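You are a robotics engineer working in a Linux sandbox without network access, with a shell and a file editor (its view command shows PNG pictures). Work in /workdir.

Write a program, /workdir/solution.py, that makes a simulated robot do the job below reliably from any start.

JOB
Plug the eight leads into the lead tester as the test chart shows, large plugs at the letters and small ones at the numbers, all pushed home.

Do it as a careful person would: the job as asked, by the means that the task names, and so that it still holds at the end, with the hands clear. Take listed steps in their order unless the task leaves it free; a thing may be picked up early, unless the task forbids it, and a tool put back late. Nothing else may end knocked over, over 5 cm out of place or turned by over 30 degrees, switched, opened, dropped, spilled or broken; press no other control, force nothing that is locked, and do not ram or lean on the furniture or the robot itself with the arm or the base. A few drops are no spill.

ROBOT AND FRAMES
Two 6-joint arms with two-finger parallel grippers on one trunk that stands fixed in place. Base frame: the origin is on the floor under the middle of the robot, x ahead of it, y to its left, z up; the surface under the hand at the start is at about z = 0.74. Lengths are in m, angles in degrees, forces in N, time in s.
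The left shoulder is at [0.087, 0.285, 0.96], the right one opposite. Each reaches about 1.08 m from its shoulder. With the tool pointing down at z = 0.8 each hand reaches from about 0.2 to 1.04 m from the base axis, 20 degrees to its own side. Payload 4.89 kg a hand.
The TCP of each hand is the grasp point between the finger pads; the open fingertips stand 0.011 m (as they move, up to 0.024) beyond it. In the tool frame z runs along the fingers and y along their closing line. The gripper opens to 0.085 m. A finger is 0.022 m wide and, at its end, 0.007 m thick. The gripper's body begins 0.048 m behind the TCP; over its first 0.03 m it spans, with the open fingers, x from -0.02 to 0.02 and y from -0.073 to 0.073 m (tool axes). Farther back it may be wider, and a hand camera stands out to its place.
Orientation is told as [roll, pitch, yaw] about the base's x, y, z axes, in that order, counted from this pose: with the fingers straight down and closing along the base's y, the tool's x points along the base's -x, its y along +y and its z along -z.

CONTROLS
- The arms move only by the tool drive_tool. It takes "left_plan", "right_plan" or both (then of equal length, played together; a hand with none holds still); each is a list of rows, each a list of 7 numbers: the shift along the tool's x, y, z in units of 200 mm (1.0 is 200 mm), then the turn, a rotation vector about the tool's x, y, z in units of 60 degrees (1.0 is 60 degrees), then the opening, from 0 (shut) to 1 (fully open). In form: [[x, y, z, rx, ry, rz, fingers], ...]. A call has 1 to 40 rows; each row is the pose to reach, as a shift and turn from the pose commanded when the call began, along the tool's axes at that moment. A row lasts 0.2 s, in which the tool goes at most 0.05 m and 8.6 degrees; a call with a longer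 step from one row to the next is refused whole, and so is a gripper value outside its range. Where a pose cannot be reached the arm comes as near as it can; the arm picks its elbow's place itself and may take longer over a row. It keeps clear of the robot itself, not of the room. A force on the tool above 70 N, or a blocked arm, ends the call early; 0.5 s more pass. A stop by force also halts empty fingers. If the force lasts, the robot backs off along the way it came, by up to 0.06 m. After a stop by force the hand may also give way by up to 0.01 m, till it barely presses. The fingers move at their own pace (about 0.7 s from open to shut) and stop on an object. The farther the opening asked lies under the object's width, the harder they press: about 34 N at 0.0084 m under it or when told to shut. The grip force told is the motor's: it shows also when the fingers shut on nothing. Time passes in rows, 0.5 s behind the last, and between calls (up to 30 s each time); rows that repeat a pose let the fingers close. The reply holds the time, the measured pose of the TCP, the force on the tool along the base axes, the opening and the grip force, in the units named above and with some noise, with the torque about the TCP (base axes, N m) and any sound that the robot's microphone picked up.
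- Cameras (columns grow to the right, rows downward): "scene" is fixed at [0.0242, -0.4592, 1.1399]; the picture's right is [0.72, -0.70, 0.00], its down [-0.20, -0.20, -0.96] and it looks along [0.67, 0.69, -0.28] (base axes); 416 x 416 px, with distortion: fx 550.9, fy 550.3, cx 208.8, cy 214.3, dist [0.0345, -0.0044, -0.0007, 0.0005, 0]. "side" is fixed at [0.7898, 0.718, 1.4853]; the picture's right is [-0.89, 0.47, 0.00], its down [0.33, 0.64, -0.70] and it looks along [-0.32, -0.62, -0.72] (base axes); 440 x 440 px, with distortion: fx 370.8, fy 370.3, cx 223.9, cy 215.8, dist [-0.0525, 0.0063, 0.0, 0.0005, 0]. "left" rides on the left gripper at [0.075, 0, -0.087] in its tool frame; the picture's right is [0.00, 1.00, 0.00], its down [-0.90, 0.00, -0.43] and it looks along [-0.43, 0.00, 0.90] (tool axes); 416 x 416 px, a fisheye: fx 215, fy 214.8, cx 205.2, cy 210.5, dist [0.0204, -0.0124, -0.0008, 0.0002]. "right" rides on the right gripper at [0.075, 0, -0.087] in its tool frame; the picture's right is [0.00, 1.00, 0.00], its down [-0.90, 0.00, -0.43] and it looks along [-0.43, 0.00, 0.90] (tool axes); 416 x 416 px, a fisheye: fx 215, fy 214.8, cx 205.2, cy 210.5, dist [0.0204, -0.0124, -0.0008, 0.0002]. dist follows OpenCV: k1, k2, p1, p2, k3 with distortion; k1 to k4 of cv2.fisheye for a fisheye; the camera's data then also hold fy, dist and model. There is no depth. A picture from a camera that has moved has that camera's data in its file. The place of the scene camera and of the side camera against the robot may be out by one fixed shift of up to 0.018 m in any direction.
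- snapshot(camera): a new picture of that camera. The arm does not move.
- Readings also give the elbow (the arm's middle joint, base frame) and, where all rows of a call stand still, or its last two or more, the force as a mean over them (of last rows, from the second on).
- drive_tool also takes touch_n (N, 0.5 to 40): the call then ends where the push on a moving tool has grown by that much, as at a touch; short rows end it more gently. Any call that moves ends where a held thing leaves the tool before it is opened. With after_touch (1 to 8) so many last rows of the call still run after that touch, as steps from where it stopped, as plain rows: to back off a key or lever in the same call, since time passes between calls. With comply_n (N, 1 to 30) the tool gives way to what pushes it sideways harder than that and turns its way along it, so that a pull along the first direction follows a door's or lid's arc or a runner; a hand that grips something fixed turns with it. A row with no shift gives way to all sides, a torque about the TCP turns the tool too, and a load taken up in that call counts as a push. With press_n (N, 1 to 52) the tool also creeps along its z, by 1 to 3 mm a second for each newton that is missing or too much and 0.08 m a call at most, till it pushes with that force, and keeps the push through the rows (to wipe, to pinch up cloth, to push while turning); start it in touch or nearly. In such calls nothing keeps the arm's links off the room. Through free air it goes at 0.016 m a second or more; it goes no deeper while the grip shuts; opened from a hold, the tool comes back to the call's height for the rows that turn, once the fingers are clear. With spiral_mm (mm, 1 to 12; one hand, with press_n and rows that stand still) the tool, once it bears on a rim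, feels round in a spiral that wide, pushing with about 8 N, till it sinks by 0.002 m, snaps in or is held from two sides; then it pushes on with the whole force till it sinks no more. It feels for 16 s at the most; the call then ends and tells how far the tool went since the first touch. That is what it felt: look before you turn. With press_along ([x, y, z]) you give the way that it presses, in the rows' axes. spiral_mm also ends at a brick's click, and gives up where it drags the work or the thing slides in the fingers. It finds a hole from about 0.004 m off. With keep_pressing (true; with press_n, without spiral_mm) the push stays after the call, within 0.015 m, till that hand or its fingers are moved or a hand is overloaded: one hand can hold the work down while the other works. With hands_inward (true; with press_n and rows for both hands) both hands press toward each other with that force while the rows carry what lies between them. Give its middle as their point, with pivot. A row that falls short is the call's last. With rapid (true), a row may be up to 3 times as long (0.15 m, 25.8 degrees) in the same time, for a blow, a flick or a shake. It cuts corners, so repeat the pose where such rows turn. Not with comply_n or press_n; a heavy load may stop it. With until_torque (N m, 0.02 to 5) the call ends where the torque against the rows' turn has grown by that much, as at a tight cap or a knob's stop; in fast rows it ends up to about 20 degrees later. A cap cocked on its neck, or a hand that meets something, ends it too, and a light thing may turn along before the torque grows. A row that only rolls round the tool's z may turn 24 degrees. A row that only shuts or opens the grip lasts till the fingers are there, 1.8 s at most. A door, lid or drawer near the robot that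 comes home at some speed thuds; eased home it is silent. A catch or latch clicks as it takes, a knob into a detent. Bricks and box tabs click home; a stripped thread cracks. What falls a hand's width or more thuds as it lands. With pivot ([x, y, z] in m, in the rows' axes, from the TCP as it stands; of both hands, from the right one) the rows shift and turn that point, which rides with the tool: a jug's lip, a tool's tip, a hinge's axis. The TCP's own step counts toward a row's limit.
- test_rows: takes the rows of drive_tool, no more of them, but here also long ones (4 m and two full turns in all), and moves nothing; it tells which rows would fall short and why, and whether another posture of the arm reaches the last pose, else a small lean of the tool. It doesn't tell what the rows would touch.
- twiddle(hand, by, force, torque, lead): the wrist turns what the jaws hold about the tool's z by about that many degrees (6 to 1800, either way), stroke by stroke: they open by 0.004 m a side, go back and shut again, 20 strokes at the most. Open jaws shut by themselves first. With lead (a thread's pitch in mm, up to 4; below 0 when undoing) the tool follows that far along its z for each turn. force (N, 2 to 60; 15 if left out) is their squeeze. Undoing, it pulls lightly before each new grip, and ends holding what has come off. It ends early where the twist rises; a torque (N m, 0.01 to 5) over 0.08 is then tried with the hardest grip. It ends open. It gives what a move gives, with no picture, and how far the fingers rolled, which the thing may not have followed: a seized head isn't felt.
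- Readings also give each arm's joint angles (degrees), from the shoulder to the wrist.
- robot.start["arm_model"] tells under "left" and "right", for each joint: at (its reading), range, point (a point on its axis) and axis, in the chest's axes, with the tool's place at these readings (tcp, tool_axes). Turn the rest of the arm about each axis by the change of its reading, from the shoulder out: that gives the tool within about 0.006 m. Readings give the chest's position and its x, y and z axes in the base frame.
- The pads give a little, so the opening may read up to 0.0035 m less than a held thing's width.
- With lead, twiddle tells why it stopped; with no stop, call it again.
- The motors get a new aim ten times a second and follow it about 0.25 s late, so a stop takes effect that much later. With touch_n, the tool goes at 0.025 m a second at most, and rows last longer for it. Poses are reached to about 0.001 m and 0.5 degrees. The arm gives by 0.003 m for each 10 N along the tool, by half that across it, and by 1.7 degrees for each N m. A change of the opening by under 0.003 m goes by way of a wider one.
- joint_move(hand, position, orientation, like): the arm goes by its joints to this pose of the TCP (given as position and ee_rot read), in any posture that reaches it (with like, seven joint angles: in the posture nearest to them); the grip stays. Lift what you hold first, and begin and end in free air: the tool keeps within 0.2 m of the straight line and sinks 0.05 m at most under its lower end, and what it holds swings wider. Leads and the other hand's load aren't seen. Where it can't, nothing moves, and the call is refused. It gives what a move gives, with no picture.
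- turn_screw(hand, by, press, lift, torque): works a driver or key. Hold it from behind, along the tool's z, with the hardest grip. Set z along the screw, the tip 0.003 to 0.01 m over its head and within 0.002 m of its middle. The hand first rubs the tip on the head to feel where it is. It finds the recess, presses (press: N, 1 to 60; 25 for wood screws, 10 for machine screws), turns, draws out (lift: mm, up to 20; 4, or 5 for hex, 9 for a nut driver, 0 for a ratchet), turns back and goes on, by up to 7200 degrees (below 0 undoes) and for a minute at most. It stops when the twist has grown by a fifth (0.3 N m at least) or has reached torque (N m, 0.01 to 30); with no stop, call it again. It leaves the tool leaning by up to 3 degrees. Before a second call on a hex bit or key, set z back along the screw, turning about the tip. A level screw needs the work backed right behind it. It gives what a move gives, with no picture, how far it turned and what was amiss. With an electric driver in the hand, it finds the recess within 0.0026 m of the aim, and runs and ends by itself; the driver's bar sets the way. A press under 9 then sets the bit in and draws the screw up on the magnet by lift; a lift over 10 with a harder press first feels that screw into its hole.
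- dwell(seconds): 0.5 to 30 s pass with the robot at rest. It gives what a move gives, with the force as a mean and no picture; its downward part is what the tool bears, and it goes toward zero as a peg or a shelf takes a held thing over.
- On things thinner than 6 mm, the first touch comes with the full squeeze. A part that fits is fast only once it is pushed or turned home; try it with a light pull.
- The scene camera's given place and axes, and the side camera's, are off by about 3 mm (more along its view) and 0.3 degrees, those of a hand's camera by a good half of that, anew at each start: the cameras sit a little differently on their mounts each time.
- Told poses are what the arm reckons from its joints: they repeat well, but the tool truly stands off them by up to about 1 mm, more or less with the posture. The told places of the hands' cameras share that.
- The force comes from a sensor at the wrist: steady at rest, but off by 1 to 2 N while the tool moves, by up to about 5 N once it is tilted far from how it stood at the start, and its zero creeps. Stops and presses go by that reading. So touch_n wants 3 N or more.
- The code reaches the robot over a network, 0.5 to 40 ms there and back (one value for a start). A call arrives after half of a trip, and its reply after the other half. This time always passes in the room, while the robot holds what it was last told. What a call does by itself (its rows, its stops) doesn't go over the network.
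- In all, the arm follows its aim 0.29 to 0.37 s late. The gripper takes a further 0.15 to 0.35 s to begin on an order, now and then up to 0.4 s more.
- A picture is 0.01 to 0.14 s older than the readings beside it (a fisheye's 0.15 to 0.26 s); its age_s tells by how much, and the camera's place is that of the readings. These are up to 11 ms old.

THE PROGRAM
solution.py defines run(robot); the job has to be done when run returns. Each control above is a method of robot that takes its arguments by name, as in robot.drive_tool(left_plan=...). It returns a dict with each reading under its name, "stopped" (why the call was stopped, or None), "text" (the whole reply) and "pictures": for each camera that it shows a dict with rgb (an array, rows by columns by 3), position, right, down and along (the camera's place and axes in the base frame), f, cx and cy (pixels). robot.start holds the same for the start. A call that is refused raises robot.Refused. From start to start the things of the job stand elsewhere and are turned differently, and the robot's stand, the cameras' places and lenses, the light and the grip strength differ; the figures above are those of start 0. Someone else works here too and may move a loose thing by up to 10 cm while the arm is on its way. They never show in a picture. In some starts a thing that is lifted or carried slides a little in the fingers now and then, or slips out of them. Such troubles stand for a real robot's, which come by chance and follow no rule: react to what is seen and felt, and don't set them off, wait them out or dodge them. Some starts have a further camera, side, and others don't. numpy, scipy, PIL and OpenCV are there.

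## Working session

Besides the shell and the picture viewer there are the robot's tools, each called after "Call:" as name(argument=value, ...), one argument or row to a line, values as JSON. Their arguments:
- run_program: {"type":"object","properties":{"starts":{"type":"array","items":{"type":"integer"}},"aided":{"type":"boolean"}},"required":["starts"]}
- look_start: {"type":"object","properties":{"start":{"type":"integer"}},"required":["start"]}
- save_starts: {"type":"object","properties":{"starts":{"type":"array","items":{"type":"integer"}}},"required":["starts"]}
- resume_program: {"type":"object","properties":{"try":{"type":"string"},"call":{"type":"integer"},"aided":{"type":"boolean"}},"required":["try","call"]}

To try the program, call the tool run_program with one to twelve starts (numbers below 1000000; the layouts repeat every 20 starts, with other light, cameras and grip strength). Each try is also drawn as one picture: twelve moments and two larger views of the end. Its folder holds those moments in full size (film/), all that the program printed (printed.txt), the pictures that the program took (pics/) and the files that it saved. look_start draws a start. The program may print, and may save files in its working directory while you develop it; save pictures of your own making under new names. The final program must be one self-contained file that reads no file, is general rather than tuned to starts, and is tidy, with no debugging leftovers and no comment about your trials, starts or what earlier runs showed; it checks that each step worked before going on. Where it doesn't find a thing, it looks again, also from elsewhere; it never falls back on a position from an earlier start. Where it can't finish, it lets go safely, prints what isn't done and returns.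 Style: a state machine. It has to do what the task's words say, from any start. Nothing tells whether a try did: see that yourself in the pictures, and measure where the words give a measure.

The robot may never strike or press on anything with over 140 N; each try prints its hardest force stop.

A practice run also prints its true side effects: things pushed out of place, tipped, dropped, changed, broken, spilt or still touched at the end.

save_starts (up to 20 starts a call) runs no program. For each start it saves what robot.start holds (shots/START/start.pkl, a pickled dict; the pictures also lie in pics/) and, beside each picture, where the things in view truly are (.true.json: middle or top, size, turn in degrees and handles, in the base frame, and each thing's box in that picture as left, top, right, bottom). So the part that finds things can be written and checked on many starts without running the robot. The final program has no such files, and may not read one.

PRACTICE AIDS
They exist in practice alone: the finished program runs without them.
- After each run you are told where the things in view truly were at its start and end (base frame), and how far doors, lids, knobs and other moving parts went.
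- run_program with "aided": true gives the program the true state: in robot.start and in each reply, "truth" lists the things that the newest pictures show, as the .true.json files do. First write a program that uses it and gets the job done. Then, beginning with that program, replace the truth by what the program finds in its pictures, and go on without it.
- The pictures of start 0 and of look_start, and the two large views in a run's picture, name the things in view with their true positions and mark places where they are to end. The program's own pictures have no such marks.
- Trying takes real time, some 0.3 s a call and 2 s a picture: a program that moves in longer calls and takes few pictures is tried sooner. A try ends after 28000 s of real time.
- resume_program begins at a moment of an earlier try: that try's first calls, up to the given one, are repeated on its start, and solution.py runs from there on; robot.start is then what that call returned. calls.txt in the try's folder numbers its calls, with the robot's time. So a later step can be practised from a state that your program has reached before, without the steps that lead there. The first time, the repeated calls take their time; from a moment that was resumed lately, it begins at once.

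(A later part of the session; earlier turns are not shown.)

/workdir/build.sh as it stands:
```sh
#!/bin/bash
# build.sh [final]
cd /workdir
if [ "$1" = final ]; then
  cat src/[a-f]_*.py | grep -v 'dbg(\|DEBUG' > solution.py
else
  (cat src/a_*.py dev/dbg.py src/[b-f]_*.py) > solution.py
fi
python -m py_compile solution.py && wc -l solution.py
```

```bash
cd /workdir && cat src/a_geom.py src/b_tester.py src/c_chart.py
```

```text
import collections
import copy
import functools
import itertools
import math

import cv2
import numpy as np
from scipy.optimize import least_squares, linear_sum_assignment
from scipy.spatial.transform import Rotation
from scipy.special import ndtr

TABLE = 0.74
UP = np.array([0.0, 0.0, 1.0])


# ---------------------------------------------------------------- geometry and cameras

def turned(yaw=0.0, pitch=0.0, roll=0.0):
    """Axes (ahead, left, up) as columns, turned by the given degrees."""
    return Rotation.from_euler("xyz", [roll, pitch, yaw], degrees=True).as_matrix()


def heading(axes):
    return math.degrees(math.atan2(axes[1, 0], axes[0, 0]))


def wrap(angle):
    return (angle + 180.0) % 360.0 - 180.0


class Frame:
    """A place with axes (ahead, left, up)."""

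    def __init__(self, origin, axes):
        self.origin, self.axes = np.array(origin, float), axes

    def at(self, ahead=0.0, left=0.0, up=0.0):
        return self.world(np.stack(np.broadcast_arrays(ahead, left, up), -1))

    def world(self, local):
        return self.origin + local @ self.axes.T

    def local(self, point):
        return (point - self.origin) @ self.axes

    @property
    def yaw(self):
        return heading(self.axes)


# What the open gripper hides in its own camera's picture: (right, down) from the centre, in focal lengths.
GRIPPER_HALF = np.array([(0.0, 0.56), (0.20, 0.55), (0.33, 0.61), (0.40, 0.49), (0.30, 0.26), (0.34, 0.11),
                         (0.45, 0.11), (0.58, 0.31), (0.78, 0.34), (1.10, 0.80), (1.10, 1.10), (0.0, 1.10)])


class View:
    """One picture of a hand camera. `mount` is the camera's shift and turn off its told place."""

    def __init__(self, picture, mount):
        self.rgb = np.asarray(picture["rgb"], np.float32)
        self.grey = self.rgb.mean(2)
        self.told = np.array(picture["position"], float)
        u, _, vt = np.linalg.svd(np.array([picture["right"], picture["down"], picture["along"]], float))
        self.told_axes = u @ vt
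        self.focal = np.array([picture["f"], picture["fy"]], float)
        self.centre = np.array([picture["cx"], picture["cy"]], float)
        self.dist = np.array(picture["dist"], float)
        self.remount(mount)
        self.clear = np.zeros(self.rgb.shape[:2], np.uint8)
        cv2.circle(self.clear, tuple(int(c) for c in self.centre), int(1.05 * self.focal[0]), 1, -1)
        for side in (-1, 1):
            cv2.fillPoly(self.clear, [np.int32(GRIPPER_HALF * [side, 1] * self.focal + self.centre)], 0)

    def remount(self, mount):
        self.position = self.told + mount[:3] @ self.told_axes
        self.axes = Rotation.from_rotvec(mount[3:]).as_matrix() @ self.told_axes

    def stretch(self, angle):
        return 1 + angle ** 2 * np.polyval(self.dist[::-1], angle ** 2)

    def project(self, points):
        q = (points - self.position) @ self.axes.T
        radius = np.hypot(q[..., 0], q[..., 1]) + 1e-12
        angle = np.arctan2(radius, q[..., 2])
        return q[..., :2] * (angle * self.stretch(angle) / radius)[..., None] * self.focal + self.centre

    def rays(self, pixels):
        m = (pixels - self.centre) / self.focal
        radius = np.linalg.norm(m, axis=-1) + 1e-12
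        angle = radius / self.stretch(radius / self.stretch(radius))
        return np.concatenate([m * (np.sin(angle) / radius)[..., None], np.cos(angle)[..., None]], -1) @ self.axes

    def sample(self, points, image=None):
        """The picture's values where these points (a grid) show."""
        pixels = self.project(points).astype(np.float32)
        return cv2.remap(self.rgb if image is None else image, pixels[..., 0], pixels[..., 1], cv2.INTER_LINEAR)


def span(half, step):
    count = int(round(half / step))
    return np.arange(-count, count + 1) * step


def soft_box(a, b, size_a, size_b, blur):
    """A blurred rectangle about the origin, on the grid of a (rows) and b (columns)."""
    def band(x, size):
        return ndtr((x + size / 2) / blur) - ndtr((x - size / 2) / blur)
    return np.outer(band(a, size_a), band(b, size_b)).astype(np.float32)


def best_match(image, template):
    """Correlation and (row, column) offset from the image's middle at which the template fits best."""
    score = cv2.matchTemplate(image, template, cv2.TM_CCOEFF_NORMED)
    _, top, _, (col, row) = cv2.minMaxLoc(score)
    place = np.array([row, col], float)
    if not (0 < row < score.shape[0] - 1 and 0 < col < score.shape[1] - 1):
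        return 0.0, place * 0
    for axis, (lo, hi) in enumerate([(score[row - 1, col], score[row + 1, col]),
                                     (score[row, col - 1], score[row, col + 1])]):
        place[axis] += 0.5 * (hi - lo) / (2 * top - lo - hi + 1e-9)
    return top, place - (np.array(score.shape) - 1) / 2


# ---------------------------------------------------------------- the tester

# The tester's frame lies on the table under the middle of the lower row, with "ahead" into the sockets.
SOCKETS = 8
PITCH = 0.038
TESTER_HALF = 0.159
TESTER_DEPTH = 0.102
FACE = {"large": 0.0, "small": 0.034}
SOCKET_HEIGHT = {"large": 0.0212, "small": 0.0674}
TIER_HEIGHT = {"large": 0.0447, "small": 0.0927}
HOLE = {"large": (0.0092, 0.015), "small": (0.0076, 0.0106)}
LABEL_AHEAD = 0.0154
LABELS = {"large": "ABCDEFGH", "small": "12345678"}
# Each sign as strokes through points of a 9 x 9 grid, a point being two digits: rightward, downward.
STROKES = {"A": "084088 2666", "B": "0060726304 0464858768080400", "C": "82603012041638688786",
           "D": "0050728476580800", "E": "80000888 0474", "F": "800008 0474", "G": "8260301204163868868555",
           "H": "0008 8088 0484", "1": "024048 0888", "2": "022060820708 0888", "3": "012060826334 346486682807",
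           "4": "68600686", "5": "70100453856828 2807", "6": "71603003062868866404", "7": "00804438",
           "8": "3412306072548668280634 3454"}
MOUNT_SPREAD = np.array([0.002] * 3 + [0.0035] * 3)


def socket_place(kind, index):
    return np.array([FACE[kind], ((SOCKETS - 1) / 2 - index) * PITCH, SOCKET_HEIGHT[kind]])


def label_place(kind, index):
    return socket_place(kind, index) * [1, 1, 0] + [LABEL_AHEAD, 0, TIER_HEIGHT[kind]]


def drawn_sign(sign):
    """A sign as large as on the tester, at half a millimetre a pixel."""
    ink = np.zeros((164, 196), np.uint8)
    pitch = [12.0 if sign.isalpha() else 8.5, 13.5]
    strokes = [np.int32((np.reshape([int(c) for c in stroke], (-1, 2)) - 4) * pitch + [98, 82])
               for stroke in STROKES[sign].split()]
    return cv2.resize(np.float32(cv2.polylines(ink, strokes, False, 1, 24)), (49, 41), interpolation=cv2.INTER_AREA)


def spot_tester(view):
    """The tester's rough frame, from the two dark label strips on its tiers; None if they don't show."""
    step = 0.002
    ahead, left = span(0.0175, step), span(TESTER_HALF, step)
    strip = 1 - soft_box(ahead, left, 0.0235, 0.312, step)
    for index in range(SOCKETS):
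        strip += 0.55 * soft_box(ahead, left - socket_place("large", index)[1], 0.016, 0.013, step)
    middle = view.position + (view.axes[2] - 0.3 * view.axes[1]) * (view.position[2] - TABLE)
    grid = span(0.42, step)

    def search(yaw):
        frame = Frame([middle[0], middle[1], TABLE], turned(yaw))
        score = sum(cv2.matchTemplate(
            view.sample(frame.at(grid[:, None] + FACE[kind] + LABEL_AHEAD, grid[None], TIER_HEIGHT[kind]), view.grey),
            strip, cv2.TM_CCOEFF_NORMED) for kind in FACE) / 2
        _, top, _, (col, row) = cv2.minMaxLoc(score)
        return top, Frame(frame.at(grid[row + len(ahead) // 2], grid[col + len(left) // 2]), frame.axes)

    _, frame = max((search(yaw) for yaw in range(-60, 61, 3)), key=lambda found: found[0])
    score, frame = max((search(frame.yaw + d) for d in span(2, 0.5)), key=lambda found: found[0])
    return frame if score > 0.5 else None


def spot_socket(view, tester, kind, index, reach=0.008):
    """The pixel of an empty socket that shows near its expected place, or None."""
    step = 0.0005
    socket = Frame(tester.world(socket_place(kind, index)), tester.axes)
    sight = socket.local(view.position)
    if -sight[0] < 0.3 * np.linalg.norm(sight):
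        return None
    blur = 0.8 * np.linalg.norm(sight) / view.focal[0]
    up, left = span(0.0125, step), span(0.0155, step)
    template = (soft_box(up, left, 0.0156, 0.0211, blur) - soft_box(up, left, 0.020, 0.0255, blur)
                - soft_box(up, left, *HOLE[kind], blur))
    seen = view.sample(socket.at(0, span(0.0155 + reach, step)[None], span(0.0125 + reach, step)[:, None]), view.grey)
    score, (up, left) = best_match(seen, template)
    return view.project(socket.at(0, left * step, up * step)) if score > 0.78 else None


def spot_label(view, tester, kind, index, reach=0.008):
    """The pixel of a socket's letter or number that shows near its expected place, or None."""
    step = 0.0005
    label = Frame(tester.world(label_place(kind, index)), tester.axes)
    sight = label.local(view.position)
    if sight[2] < 0.4 * np.linalg.norm(sight):
        return None
    blur = 0.9 * np.linalg.norm(sight) / view.focal[0] / step
    template = cv2.GaussianBlur(drawn_sign(LABELS[kind][index]), (0, 0), blur, borderType=cv2.BORDER_CONSTANT)
    seen = view.sample(label.at(-span(0.010 + reach, step)[:, None], -span(0.012 + reach, step)[None]), view.grey)
    score, (back, right) = best_match(seen, template)
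    return view.project(label.at(-back * step, -right * step)) if score > 0.75 else None


def spot_marks(view, tester):
    """The empty sockets and the labels that show: each one's place on the tester, its pixel, and how sure that is."""
    marks = [(place(kind, index), spot(view, tester, kind, index), spread)
             for place, spot, spread in ((socket_place, spot_socket, 0.3), (label_place, spot_label, 1.0))
             for kind in FACE for index in range(SOCKETS)]
    return [mark for mark in marks if mark[1] is not None]


def fit_tester(sightings, tester, mount):
    """Fits the tester's frame and the camera's mount to marks seen in views; None if they don't agree."""
    def unpack(x):
        return Frame(tester.origin + [*x[:2], 0], turned(tester.yaw + math.degrees(x[2]))), mount + x[3:]

    def misses(x):
        frame, trial = unpack(x)
        out = []
        for view, marks in sightings:
            view.remount(trial)
            out += [(view.project(frame.world(place)) - pixel) / spread for place, pixel, spread in marks]
        return np.concatenate([np.ravel(out), trial / MOUNT_SPREAD])

    if sum(len(marks) >= 4 for _, marks in sightings) < 2:
        return None
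    fit = least_squares(misses, np.zeros(9), loss="soft_l1", x_scale=0.001)
    dbg('FIT', [len(marks) for _, marks in sightings], unpack(fit.x)[0].origin.round(4), round(unpack(fit.x)[0].yaw, 2), (unpack(fit.x)[1] * 1000).round(1), np.median(np.abs(fit.fun)).round(2))
    return unpack(fit.x) if np.median(np.abs(fit.fun)) < 0.8 else None


# ---------------------------------------------------------------- the chart

SIGN_COLUMN = {"large": 0.315, "small": 0.585}   # right of a cell's swatch, as a share of the cell's width
CELLS = np.array([(column, row) for column in range(2) for row in range(4)], np.float32)


def sign_shape(ink):
    """A sign's ink, brought to a common place and size."""
    m = cv2.moments(ink)
    grid = span(2.4, 0.15).astype(np.float32)
    x = m["m10"] / m["m00"] + grid * math.sqrt(m["mu20"] / m["m00"])
    y = m["m01"] / m["m00"] + grid * math.sqrt(m["mu02"] / m["m00"])
    shape = cv2.GaussianBlur(cv2.remap(ink, *np.meshgrid(np.float32(x), np.float32(y)), cv2.INTER_LINEAR), (0, 0), 1.0)
    shape -= shape.mean()
    return shape.ravel() / np.linalg.norm(shape)


def find_swatches(sheet):
    """The map from (column, row) of the chart's cells to their swatches' pixels in an upright picture."""
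    darkest = sheet.min(2)
    paper = cv2.morphologyEx(cv2.GaussianBlur(darkest, (0, 0), 1), cv2.MORPH_CLOSE, np.ones((31, 21)))
    solid = cv2.morphologyEx(np.uint8(darkest < 0.75 * paper), cv2.MORPH_OPEN, np.ones((7, 29)))
    _, _, boxes, middles = cv2.connectedComponentsWithStats(solid)
    spots = [middle for (_, _, wide, high, area), middle in zip(boxes, middles)
             if 42 < wide < 100 and area < 0.33 * wide ** 2 and area > 0.6 * wide * high]
    best, best_miss = None, 2.5
    for chosen in itertools.islice(itertools.combinations(sorted(spots, key=lambda p: p[0]), len(CELLS)), 4000):
        chosen = np.float32(sorted(chosen[:4], key=lambda p: p[1]) + sorted(chosen[4:], key=lambda p: p[1]))
        grid, _ = cv2.findHomography(CELLS, chosen)
        if grid is not None:
            miss = np.abs(cv2.perspectiveTransform(CELLS[None], grid)[0] - chosen).max()
            if miss < best_miss:
                best, best_miss = grid, miss
    return best


def read_chart(view, tester):
    """Reads the chart behind the tester.

    Returns the paper's colour and, for each lead, its colour relative to the paper and its two sockets;
    None if the chart isn't legible in this view.
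    """
    stand = Frame(tester.at(0.17, 0, 0.12), turned(heading(view.axes[2:].T), 15))
    sheet = view.sample(stand.at(0, -span(0.36, 0.001)[None], -span(0.18, 0.001)[:, None]))
    grid = find_swatches(sheet)
    if grid is None:
        return None

    def cut(cell, right, down, half_wide, half_high):
        places = np.stack(np.meshgrid(right + span(half_wide, 0.005), down + span(half_high, 0.022)), -1) + cell
        pixels = np.float32(cv2.perspectiveTransform(places, grid))
        return cv2.remap(sheet, pixels[..., 0], pixels[..., 1], cv2.INTER_LINEAR)

    papers = np.array([np.median(cut(cell, 0.46, 0.2, 0.02, 0.25), (0, 1)) for cell in CELLS])
    if papers.sum(1).min() < 0.6 * papers.sum(1).max():
        return None
    colours = np.array([np.median(cut(cell, 0, 0, 0.12, 0.06), (0, 1)) for cell in CELLS]) / papers
    sockets = {}
    for kind, signs in LABELS.items():
        shapes = []
        for cell in CELLS:
            grey = cut(cell, SIGN_COLUMN[kind], 0.19, 0.11, 0.44).mean(2)
            dark, light = np.percentile(grey, [3, 85])
            shapes.append(sign_shape(np.float32(np.clip((light - grey) / (light - dark + 1) - 0.3, 1e-6, 0.6))))
        likeness = np.array(shapes) @ np.array([sign_shape(drawn_sign(sign)) for sign in signs]).T
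        rows, columns = linear_sum_assignment(-likeness)
        dbg('   signs', likeness[rows, columns].min().round(2))
        if likeness[rows, columns].min() < 0.6:
            return None
        sockets[kind] = columns.tolist()
    return np.median(papers, 0), colours, sockets
```

```bash
cd /workdir && cat src/d_plugs.py
```

```text
# ---------------------------------------------------------------- the plugs

# A plug's frame lies in the middle of its body, with "ahead" toward the nose. Sizes: length, width, height.
BODY = {"large": np.array([0.026, 0.020, 0.015]), "small": np.array([0.022, 0.015, 0.012])}
NOSE = {"large": np.array([0.010, 0.014, 0.008]), "small": np.array([0.008, 0.009, 0.0065])}
BOOT = np.array([0.010, 0.007, 0.007])
TABLE_COLOUR = np.array([0.72, 0.55, 0.44])     # relative to a plug's white
GAP = 0.0045                                    # half the widest gap that a wire across a plug leaves in its white
SIGHT_RADIUS = 0.2                              # plugs are looked for this far round the point under the camera
PLAUSIBLE = 0.8                                 # a plug's likeness: the least,
CONVINCING = 0.91                               # the least where other things may lie too,
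DISTINCT = 0.94                                 # and where it shows plainly
FLAT = [0.003, 0.003, 0, 10, 0, 0]              # how far a fit may go from its first pose: lying flat,
FREE = [0.005, 0.005, 0.003, 15, 15, 8]         # and lying anyhow
SQUARE = np.array([(0.5, -0.5, -0.5), (0.5, 0.5, -0.5), (0.5, 0.5, 0.5), (0.5, -0.5, 0.5)])
BOX = np.array([np.roll(SQUARE, axis, 1) for axis in range(3)])      # one face across each axis
CORNERS = np.concatenate([SQUARE, -SQUARE])


def plug_boxes(kind):
    """Middles and sizes of a plug's nose, body and boot."""
    sizes = np.array([NOSE[kind], BODY[kind], BOOT])
    return np.outer((sizes[:, 0] + BODY[kind][0]) / 2 * [1, 0, -1], [1, 0, 0]), sizes


class Sight:
    """A view prepared for finding plugs.

    Its whiteness is 0 on the table, lit or shaded, and about 1 on a plug; `taken` marks all that isn't bare table.
    """

    def __init__(self, view, white):
        self.view, self.clear = view, view.clear
        self.colour = np.float32(view.rgb / white)
        red, green, blue = cv2.split(cv2.GaussianBlur(self.colour, (0, 0), 1.2) + 1e-3)
        wood = np.float32((0.45 * red < blue) & (blue < 0.84 * red) & (blue < 0.97 * green) & (green < 0.93 * red)
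                          & (view.clear > 0))
        wood = cv2.erode(wood, np.ones((3, 3)))

        def on_table(values):
            total = sum(weight * cv2.GaussianBlur(np.dstack([values * wood, wood]), (0, 0), blur)
                        for weight, blur in ((1, 7), (0.02, 30))) + 1e-6
            return total[..., 0] / total[..., 1]

        tint, self.light = np.minimum(on_table(blue / red), 0.85), on_table(red)
        strongest = np.where(view.rgb.max(2) > 250, self.colour[..., 0], self.colour.max(2))
        self.whiteness = np.clip((self.colour.min(2) - tint * strongest) / (1.35 * (1 - tint) * self.light), 0, 2)
        table = np.dstack([np.ones_like(red), on_table(green / red), tint])
        off_colour = np.linalg.norm(np.cross(cv2.GaussianBlur(self.colour, (0, 0), 0.9), table), axis=2)
        dark = 1 - red / cv2.morphologyEx(red, cv2.MORPH_CLOSE, np.ones((9, 9)))
        self.taken = np.float32((off_colour > 0.14 * self.light) | (dark > 0.2))

    def without(self, plugs):
        """The same sight with these plugs blotted out."""
        rest = copy.copy(self)
        rest.clear = self.clear.copy()
        for plug in plugs:
            for middle, size in zip(*plug_boxes(plug.kind)):
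                corners = self.view.project(plug.frame.world(middle + CORNERS * (size + 0.0015)))
                cv2.fillConvexPoly(rest.clear, cv2.convexHull(np.int32(corners.round())), 0)
        return rest


class Patch:
    """The surroundings of a point in a sight, as a small pinhole picture.

    Narrow gaps in the white, such as a wire across a plug, are bridged and don't count as clear.
    """

    def __init__(self, sight, point, half=0.036):
        view = sight.view
        self.eye = view.position
        self.distance = np.linalg.norm(point - self.eye)
        along = (point - self.eye) / self.distance
        right = np.cross(view.axes[1], along)
        right /= np.linalg.norm(right)
        self.axes = np.array([right, np.cross(along, right), along])
        self.step = max(0.0008, 0.9 * self.distance / view.focal[0])
        grid = span(half, self.step)
        pixels = np.stack(np.meshgrid(grid, grid), -1)
        points = point + pixels @ self.axes[:2]
        self.pixels = pixels.reshape(-1, 2)
        clear = view.sample(points, sight.clear) > 0
        whiteness = view.sample(points, sight.whiteness) * clear
        disc = cv2.getStructuringElement(cv2.MORPH_ELLIPSE, (len(span(GAP, self.step)),) * 2)
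        bridged = cv2.morphologyEx(whiteness, cv2.MORPH_CLOSE, disc)
        gaps = cv2.dilate(np.uint8(bridged - whiteness > 0.35), np.ones((3, 3))) > 0
        self.whiteness = np.where(gaps, bridged, whiteness)
        self.colour = view.sample(points, sight.colour).reshape(-1, 3)
        self.clear = (clear & ~gaps).ravel()

    def project(self, points):
        q = (points - self.eye) @ self.axes.T
        return q[..., :2] / q[..., 2:] * self.distance

    def draw(self, kind, frame, pixels, blur=1.0):
        """A plug's share of each pixel: that of its white faces across each of its axes, and that of its boot."""
        middles, sizes = plug_boxes(kind)
        eye = frame.local(self.eye)
        facing = np.where(eye > middles, 1, -1)
        corners = self.project(frame.world(middles[:, None, None] + BOX * (sizes * facing)[:, None, None]))
        inward = (np.roll(corners, -1, 2) - corners) @ [[0, -1], [1, 0]] * facing.prod(1)[:, None, None, None]
        inward /= np.linalg.norm(inward, axis=-1, keepdims=True) * 1.15 * blur * self.step
        edges = np.tanh(np.float32(inward) @ np.float32(pixels.T) - np.float32((corners * inward).sum(-1))[..., None])
        nose, body, boot = (np.maximum(edges[:, :, 0] + edges[:, :, 2], 0)
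                            * np.maximum(edges[:, :, 1] + edges[:, :, 3], 0) / 4)

        def over(front, back):
            return back * np.maximum(1 - front.sum(0), 0)

        if eye[0] < -BODY[kind][0] / 2:
            return over(boot, body + 0.85 * over(body, nose)), boot.sum(0)
        white = 0.85 * nose + over(nose, body) if eye[0] > BODY[kind][0] / 2 else body + 0.85 * over(body, nose)
        return white, over(white, boot).sum(0)

    def zone(self, kind, frame):
        """The pixels on and closely round a plug."""
        return self.draw(kind, frame, self.pixels, 0.003 / self.step)[0].sum(0) > 0.04


def shading(frame, eye):
    """How bright a plug's faces usually are."""
    return 0.65 + 0.35 * np.sign(frame.local(eye)) * frame.axes[2]


class Plug:
    """A plug as fitted to patches. Its pose is (x, y, z, yaw, pitch, roll)."""

    def __init__(self, kind, pose, patches, spread, colours):
        """`spread` tells how far each figure of the pose may lie from the given one; 0 keeps it."""
        self.kind, self.pose = kind, np.array(pose, float)
        spread = np.array(spread, float)
        first, free = self.pose.copy(), spread > 0
        self.likeness, self.lead, self.neighbours = 0.0, None, []
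        self.colour = np.zeros(3)  # dbg(
        for _ in range(2):
            zones = [patch.zone(kind, self.frame) & patch.clear for patch in patches]
            if min(zone.sum() for zone in zones) < 100:
                return

            def misses(x):
                self.pose[free] = first[free] + (x - 10) * spread[free]
                return np.concatenate([np.subtract(*self.compare(*pair)) for pair in zip(patches, zones)] + [0.15 * (x - 10)])

            fit = least_squares(misses, 10 + (self.pose - first)[free] / spread[free], loss="soft_l1", f_scale=0.15,
                                diff_step=0.001, xtol=2e-4, ftol=2e-4, max_nfev=20)
        self.pose[free] = first[free] + (fit.x - 10) * spread[free]
        self.likeness = min(np.corrcoef(*self.compare(*pair))[0, 1] for pair in zip(patches, zones))
        self.lead = lead_of(np.mean([self.boot_colour(patch) for patch in patches], 0), colours)
        self.colour = np.mean([self.boot_colour(patch) for patch in patches], 0)  # dbg(

    @property
    def frame(self):
        return Frame(self.pose[:3], turned(*self.pose[3:]))

    def distance(self, other):
        return math.dist(self.pose[:3], other.pose[:3])

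    def compare(self, patch, zone):
        """The whiteness as seen and as drawn, each face of the drawing about as bright as it is seen."""
        frame = self.frame
        faces, seen = patch.draw(self.kind, frame, patch.pixels[zone])[0], patch.whiteness.ravel()[zone]
        usual = shading(frame, patch.eye)
        seen = seen / max(seen @ (usual @ faces) / (np.sum((usual @ faces) ** 2) + 1e-6), 0.55)
        return seen, np.linalg.solve(faces @ faces.T + 3 * np.eye(3), faces @ seen + 3 * usual) @ faces

    def boot_colour(self, patch):
        faces, boot = patch.draw(self.kind, self.frame, patch.pixels, 1.5)
        top = faces[np.argmax(shading(self.frame, patch.eye))] * patch.clear * patch.whiteness.ravel() ** 0.5
        return np.average(patch.colour, 0, boot ** 6 + 1e-20) / np.average(patch.colour, 0, top ** 6 + 1e-20)


def likely_poses(patch, point):
    """For each kind, how well the best pose lying flat near the point suits the patch, and that pose."""
    margin = int(0.008 / patch.step)
    pixels = patch.pixels.reshape(*patch.whiteness.shape, 2)[margin:-margin, margin:-margin]
    for kind in BODY:
        middle = patch.eye + (point - patch.eye) * (TABLE + BODY[kind][2] / 2 - patch.eye[2]) / (point - patch.eye)[2]
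        tries = []
        for yaw in range(-180, 180, 12):
            frame = Frame(middle, turned(yaw))
            drawn = shading(frame, patch.eye) @ patch.draw(kind, frame, pixels.reshape(-1, 2), 1.2)[0]
            drawn = np.float32(drawn.reshape(pixels.shape[:2]))
            zone = np.float32(cv2.GaussianBlur(drawn, (0, 0), 0.003 / patch.step) > 0.04)
            score = cv2.matchTemplate(patch.whiteness, drawn, cv2.TM_CCOEFF_NORMED, mask=zone)
            _, top, _, (col, row) = cv2.minMaxLoc(np.nan_to_num(score, nan=0, posinf=0, neginf=0))
            ray = middle - patch.eye + (np.array([col, row]) - margin) * patch.step @ patch.axes[:2]
            tries.append((top, [*(patch.eye + ray * (middle - patch.eye)[2] / ray[2]), yaw, 0, 0]))
        score, pose = max(tries)
        yield score, kind, pose


def white_spots(sight, tester):
    """Points on the table, off the tester, where something white of a plug's size lies."""
    step = 0.002
    grid = span(SIGHT_RADIUS, step)
    points = Frame([*sight.view.position[:2], TABLE + 0.007], turned()).at(grid[:, None], grid[None])
    white = sight.view.sample(points, np.minimum(sight.whiteness, 1) * sight.clear)
    blob = cv2.GaussianBlur(white, (0, 0), 0.004 / step)
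    wide = cv2.blur(np.float32(white > 0.4), (35, 35))
    local = tester.local(points)
    off_tester = (local[..., 0] < -0.03) | (np.abs(local[..., 1]) > TESTER_HALF + 0.008)
    peaks = (blob == cv2.dilate(blob, np.ones((7, 7)))) & (blob > 0.5) & (wide < 0.55) & off_tester
    return points[peaks & (np.hypot(grid[:, None], grid[None]) < SIGHT_RADIUS)]


def lead_of(colour, colours):
    """Which of the chart's colours a boot has, allowing for shade and for blur with the table; None if none."""
    shade, blend = np.linspace(0.5, 1.15, 14)[:, None, None, None], np.linspace(0, 0.35, 8)[:, None, None]
    rivals = np.array([*colours, TABLE_COLOUR])
    miss = np.linalg.norm(shade * (rivals + blend * (TABLE_COLOUR - rivals)) - colour, axis=-1).min((0, 1))
    return int(np.argmin(miss)) if miss[:-1].min() < min(0.11, miss[-1]) else None


def plug_at(sight, spot, colours):
    """The plug that best explains a white spot, one with a lead's boot if there is one; None if it is no plug."""
    patch, plugs = Patch(sight, spot), []
    for score, kind, pose in sorted(likely_poses(patch, spot), reverse=True):
        if score > 0.62 and not any(plug.likeness > DISTINCT for plug in plugs):
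            plugs.append(Plug(kind, pose, [patch], FLAT, colours))
    dbg('      try', [(p.kind, round(p.likeness, 2), p.lead) for p in plugs])
    return max(plugs, key=lambda plug: plug.likeness + 0.15 * (plug.lead is not None), default=None)


def find_plugs(sight, tester, colours):
    """What lies on the table under the camera and looks like a plug.

    Each lead's plug is blotted out once it is found, so that another one that touches it shows by itself.
    """
    known, unknown, tried = [], [], []
    while spots := [spot for spot in white_spots(sight.without(known), tester)
                    if all(math.dist(spot, other) > 0.006 for other in tried)]:
        tried.append(spots[0])
        if plug := plug_at(sight.without(known), spots[0], colours):
            (known if plug.lead is not None and plug.likeness > 0.7 else unknown).append(plug)
    plugs = known + unknown
    for index, plug in enumerate(plugs):
        neighbours = [other for other in plugs[:len(known)] if 0.012 < plug.distance(other) < 0.045]
        if neighbours:
            patch = Patch(sight.without(neighbours), plug.pose[:3])
            plugs[index] = Plug(plug.kind, plug.pose, [patch], FLAT, colours)
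            plugs[index].neighbours = neighbours
    for plug in plugs: dbg('    spot', (tester.local(plug.pose[:3])[:2] * 1000).astype(int), plug.kind, round(plug.likeness, 2), np.round(plug.colour, 2), plug.lead, round(wrap(plug.pose[3] - tester.yaw)))
    return plugs


# ---------------------------------------------------------------- where to lay the leads

LANES = list(itertools.product(range(-64, 65, 8), (0.155, 0.17, 0.185, 0.2)))   # degrees off square, and length


class Ground:
    """A map of the table in front of the tester: where something was last seen lying."""

    STEP = 0.003

    def __init__(self, tester, hands):
        self.frame = Frame(tester.at(-0.15), tester.axes)
        self.points = self.frame.at(span(0.33, self.STEP)[:, None], span(0.6, self.STEP)[None], 0.002)
        self.taken = np.ones(self.points.shape[:2], bool)
        self.reach = np.max([hand.clearance(self.points) for hand in hands], 0)
        self.on_table = [tester.at(0, side * (TESTER_HALF + 0.04)) for side in (-1, 1)]

    def update(self, sight):
        view = sight.view
        shown = np.linalg.norm(self.points - view.position, axis=-1) < 1.5 * (view.position[2] - TABLE)
        shown &= view.sample(self.points, view.clear) > 0
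        self.taken[shown] = view.sample(self.points, sight.taken)[shown] > 0.4

    def cells(self, points):
        """(Column, row) of each point."""
        size = np.array(self.taken.shape[::-1])
        return np.int32(np.clip(self.frame.local(np.array(points))[..., 1::-1] / self.STEP + size / 2, 0, size - 1))

    def room(self, points, without=()):
        """How much bare table within reach surrounds each point, once the wires given are lifted off."""
        free = np.uint8(~self.taken)
        for wire in without:
            cv2.polylines(free, [self.cells(wire)], False, 1, int(0.05 / self.STEP))
        inside = cv2.fillConvexPoly(np.zeros_like(free), cv2.convexHull(self.cells(self.on_table)), 1)
        room = np.min([cv2.distanceTransform(free, cv2.DIST_L2, 3) * self.STEP, self.reach - 0.015,
                       (cv2.distanceTransform(inside, cv2.DIST_L2, 3) * self.STEP + 0.02) * inside], 0)
        cells = self.cells(points)
        return room[cells[..., 1], cells[..., 0]]


def loose_wire(plugs):
    """Points along a loose lead, as far as its plugs tell: the wire runs straight back from each."""
    legs = [plug.frame.at(np.linspace(0.01, -0.15 if plug.kind == "large" else -0.105, 9)) for plug in plugs]
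    return np.concatenate(legs[:1] + [leg[::-1] for leg in legs[1:]])


def laid_wire(gate, angle, length):
    """Points along a lead that was lowered down a lane to its socket, the small plug last. It bellies to the left."""
    ahead = [0, -0.037, -0.072, -0.1, -0.075 - 0.3 * length, 0.02 - length, 0.005 - length, -length]
    left = np.array([0, 8, 40, 72, 75, 45, 5, -22]) / 1e3 + np.array([0, 6, 9, 8, 6, 5, 3, 3]) / 1e4 * angle
    between = np.arange(0, 7.1, 0.5)
    return Frame(gate.origin, turned(gate.yaw + angle)).at(*(np.interp(between, range(8), x) for x in (ahead, left)))


def nearness(paths, points, reach):
    """For each path, how near it comes to any of the points: 1 on one, fading beyond the reach."""
    gaps = np.linalg.norm(paths[:, :, None, :2] - np.reshape(points, (-1, 3))[:, :2], axis=-1)
    return np.exp(-(gaps.min((1, 2), initial=1.0) / reach) ** 2)


def plan_lanes(tester, gates, seen, ground, handicaps):
    """Which lead to plug in next and down which lane, so that all in all the fewest plugs get covered.

    `gates` holds the place before the large socket of each lead that is still loose.
    """
    loose = {lead: [seen[lead, kind] for kind in FACE if (lead, kind) in seen] for lead in gates}
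    loose_wires = {lead: loose_wire(plugs) for lead, plugs in loose.items() if plugs}
    waiting = [plug.pose[:3] for (lead, _), plug in seen.items() if lead not in gates]
    angles = np.array(LANES)[:, 0]
    own, clash = {}, collections.defaultdict(float)
    for lead, gate in gates.items():
        wires = np.array([laid_wire(gate, *lane) for lane in LANES])
        ends = wires[:, -1:]
        ahead, left, _ = tester.local(ends[:, 0]).T
        room = ground.room(wires[:, -2:], loose_wires.values()).mean(1)
        under_loops = np.maximum(np.minimum(ahead + 0.17, TESTER_HALF + 0.08 - np.abs(left)), 0)
        own[lead] = (((angles + 250 * tester.local(gate.origin)[1]) / 45) ** 2 + (under_loops / 0.025) ** 2
                     + (np.maximum(0.035 - room, 0) / 0.016) ** 2
                     + 6 * nearness(ends, waiting, 0.04) + 0.5 * nearness(wires, waiting, 0.02))
        for other in loose_wires.keys() - {lead}:
            clash[lead, other] += 0.8 * nearness(wires, loose_wires[other], 0.015)
            clash[lead, other] += 2 * nearness(ends, loose_wires[other], 0.025)
            for plug in loose[other]:
                place = plug.pose[:3]
                clash[lead, other] += (8 if plug.kind == "large" else 0.6) * nearness(wires, place, 0.028)
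                clash[lead, other] += 4 * nearness(ends, place, 0.035) + 12 * nearness(wires[:, :1], place, 0.035)

    def first(leads, lead):
        costs = own[lead] + sum(clash[lead, other] for other in leads - {lead})
        return costs.min() + least(leads - {lead}), LANES[np.argmin(costs)]

    @functools.cache
    def least(leads):
        return min((first(leads, lead)[0] for lead in leads), default=0)

    lead = min(gates, key=lambda lead: first(frozenset(gates), lead)[0] + handicaps[lead])
    DEBUG['plan'] = first(frozenset(gates), lead)[0], first(frozenset(gates), lead)[0] - least(frozenset(gates) - {lead})
    return lead, first(frozenset(gates), lead)[1]
```

View /workdir/runs/023_start74/film.png

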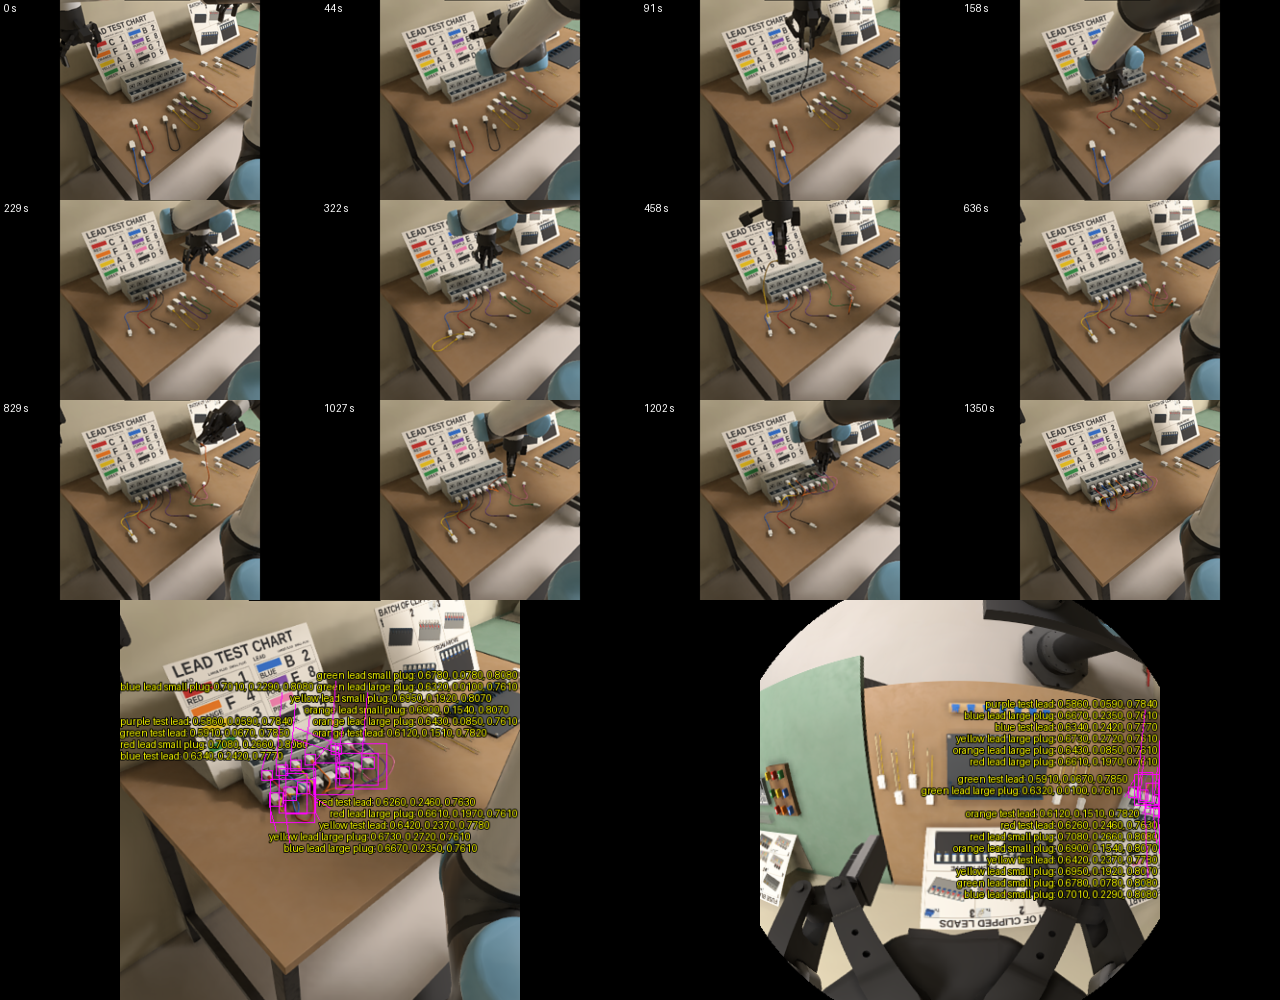

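```bash
cd /workdir && ./build.sh && cp -r src dev/src_v5
```

```text
1314 solution.py
```

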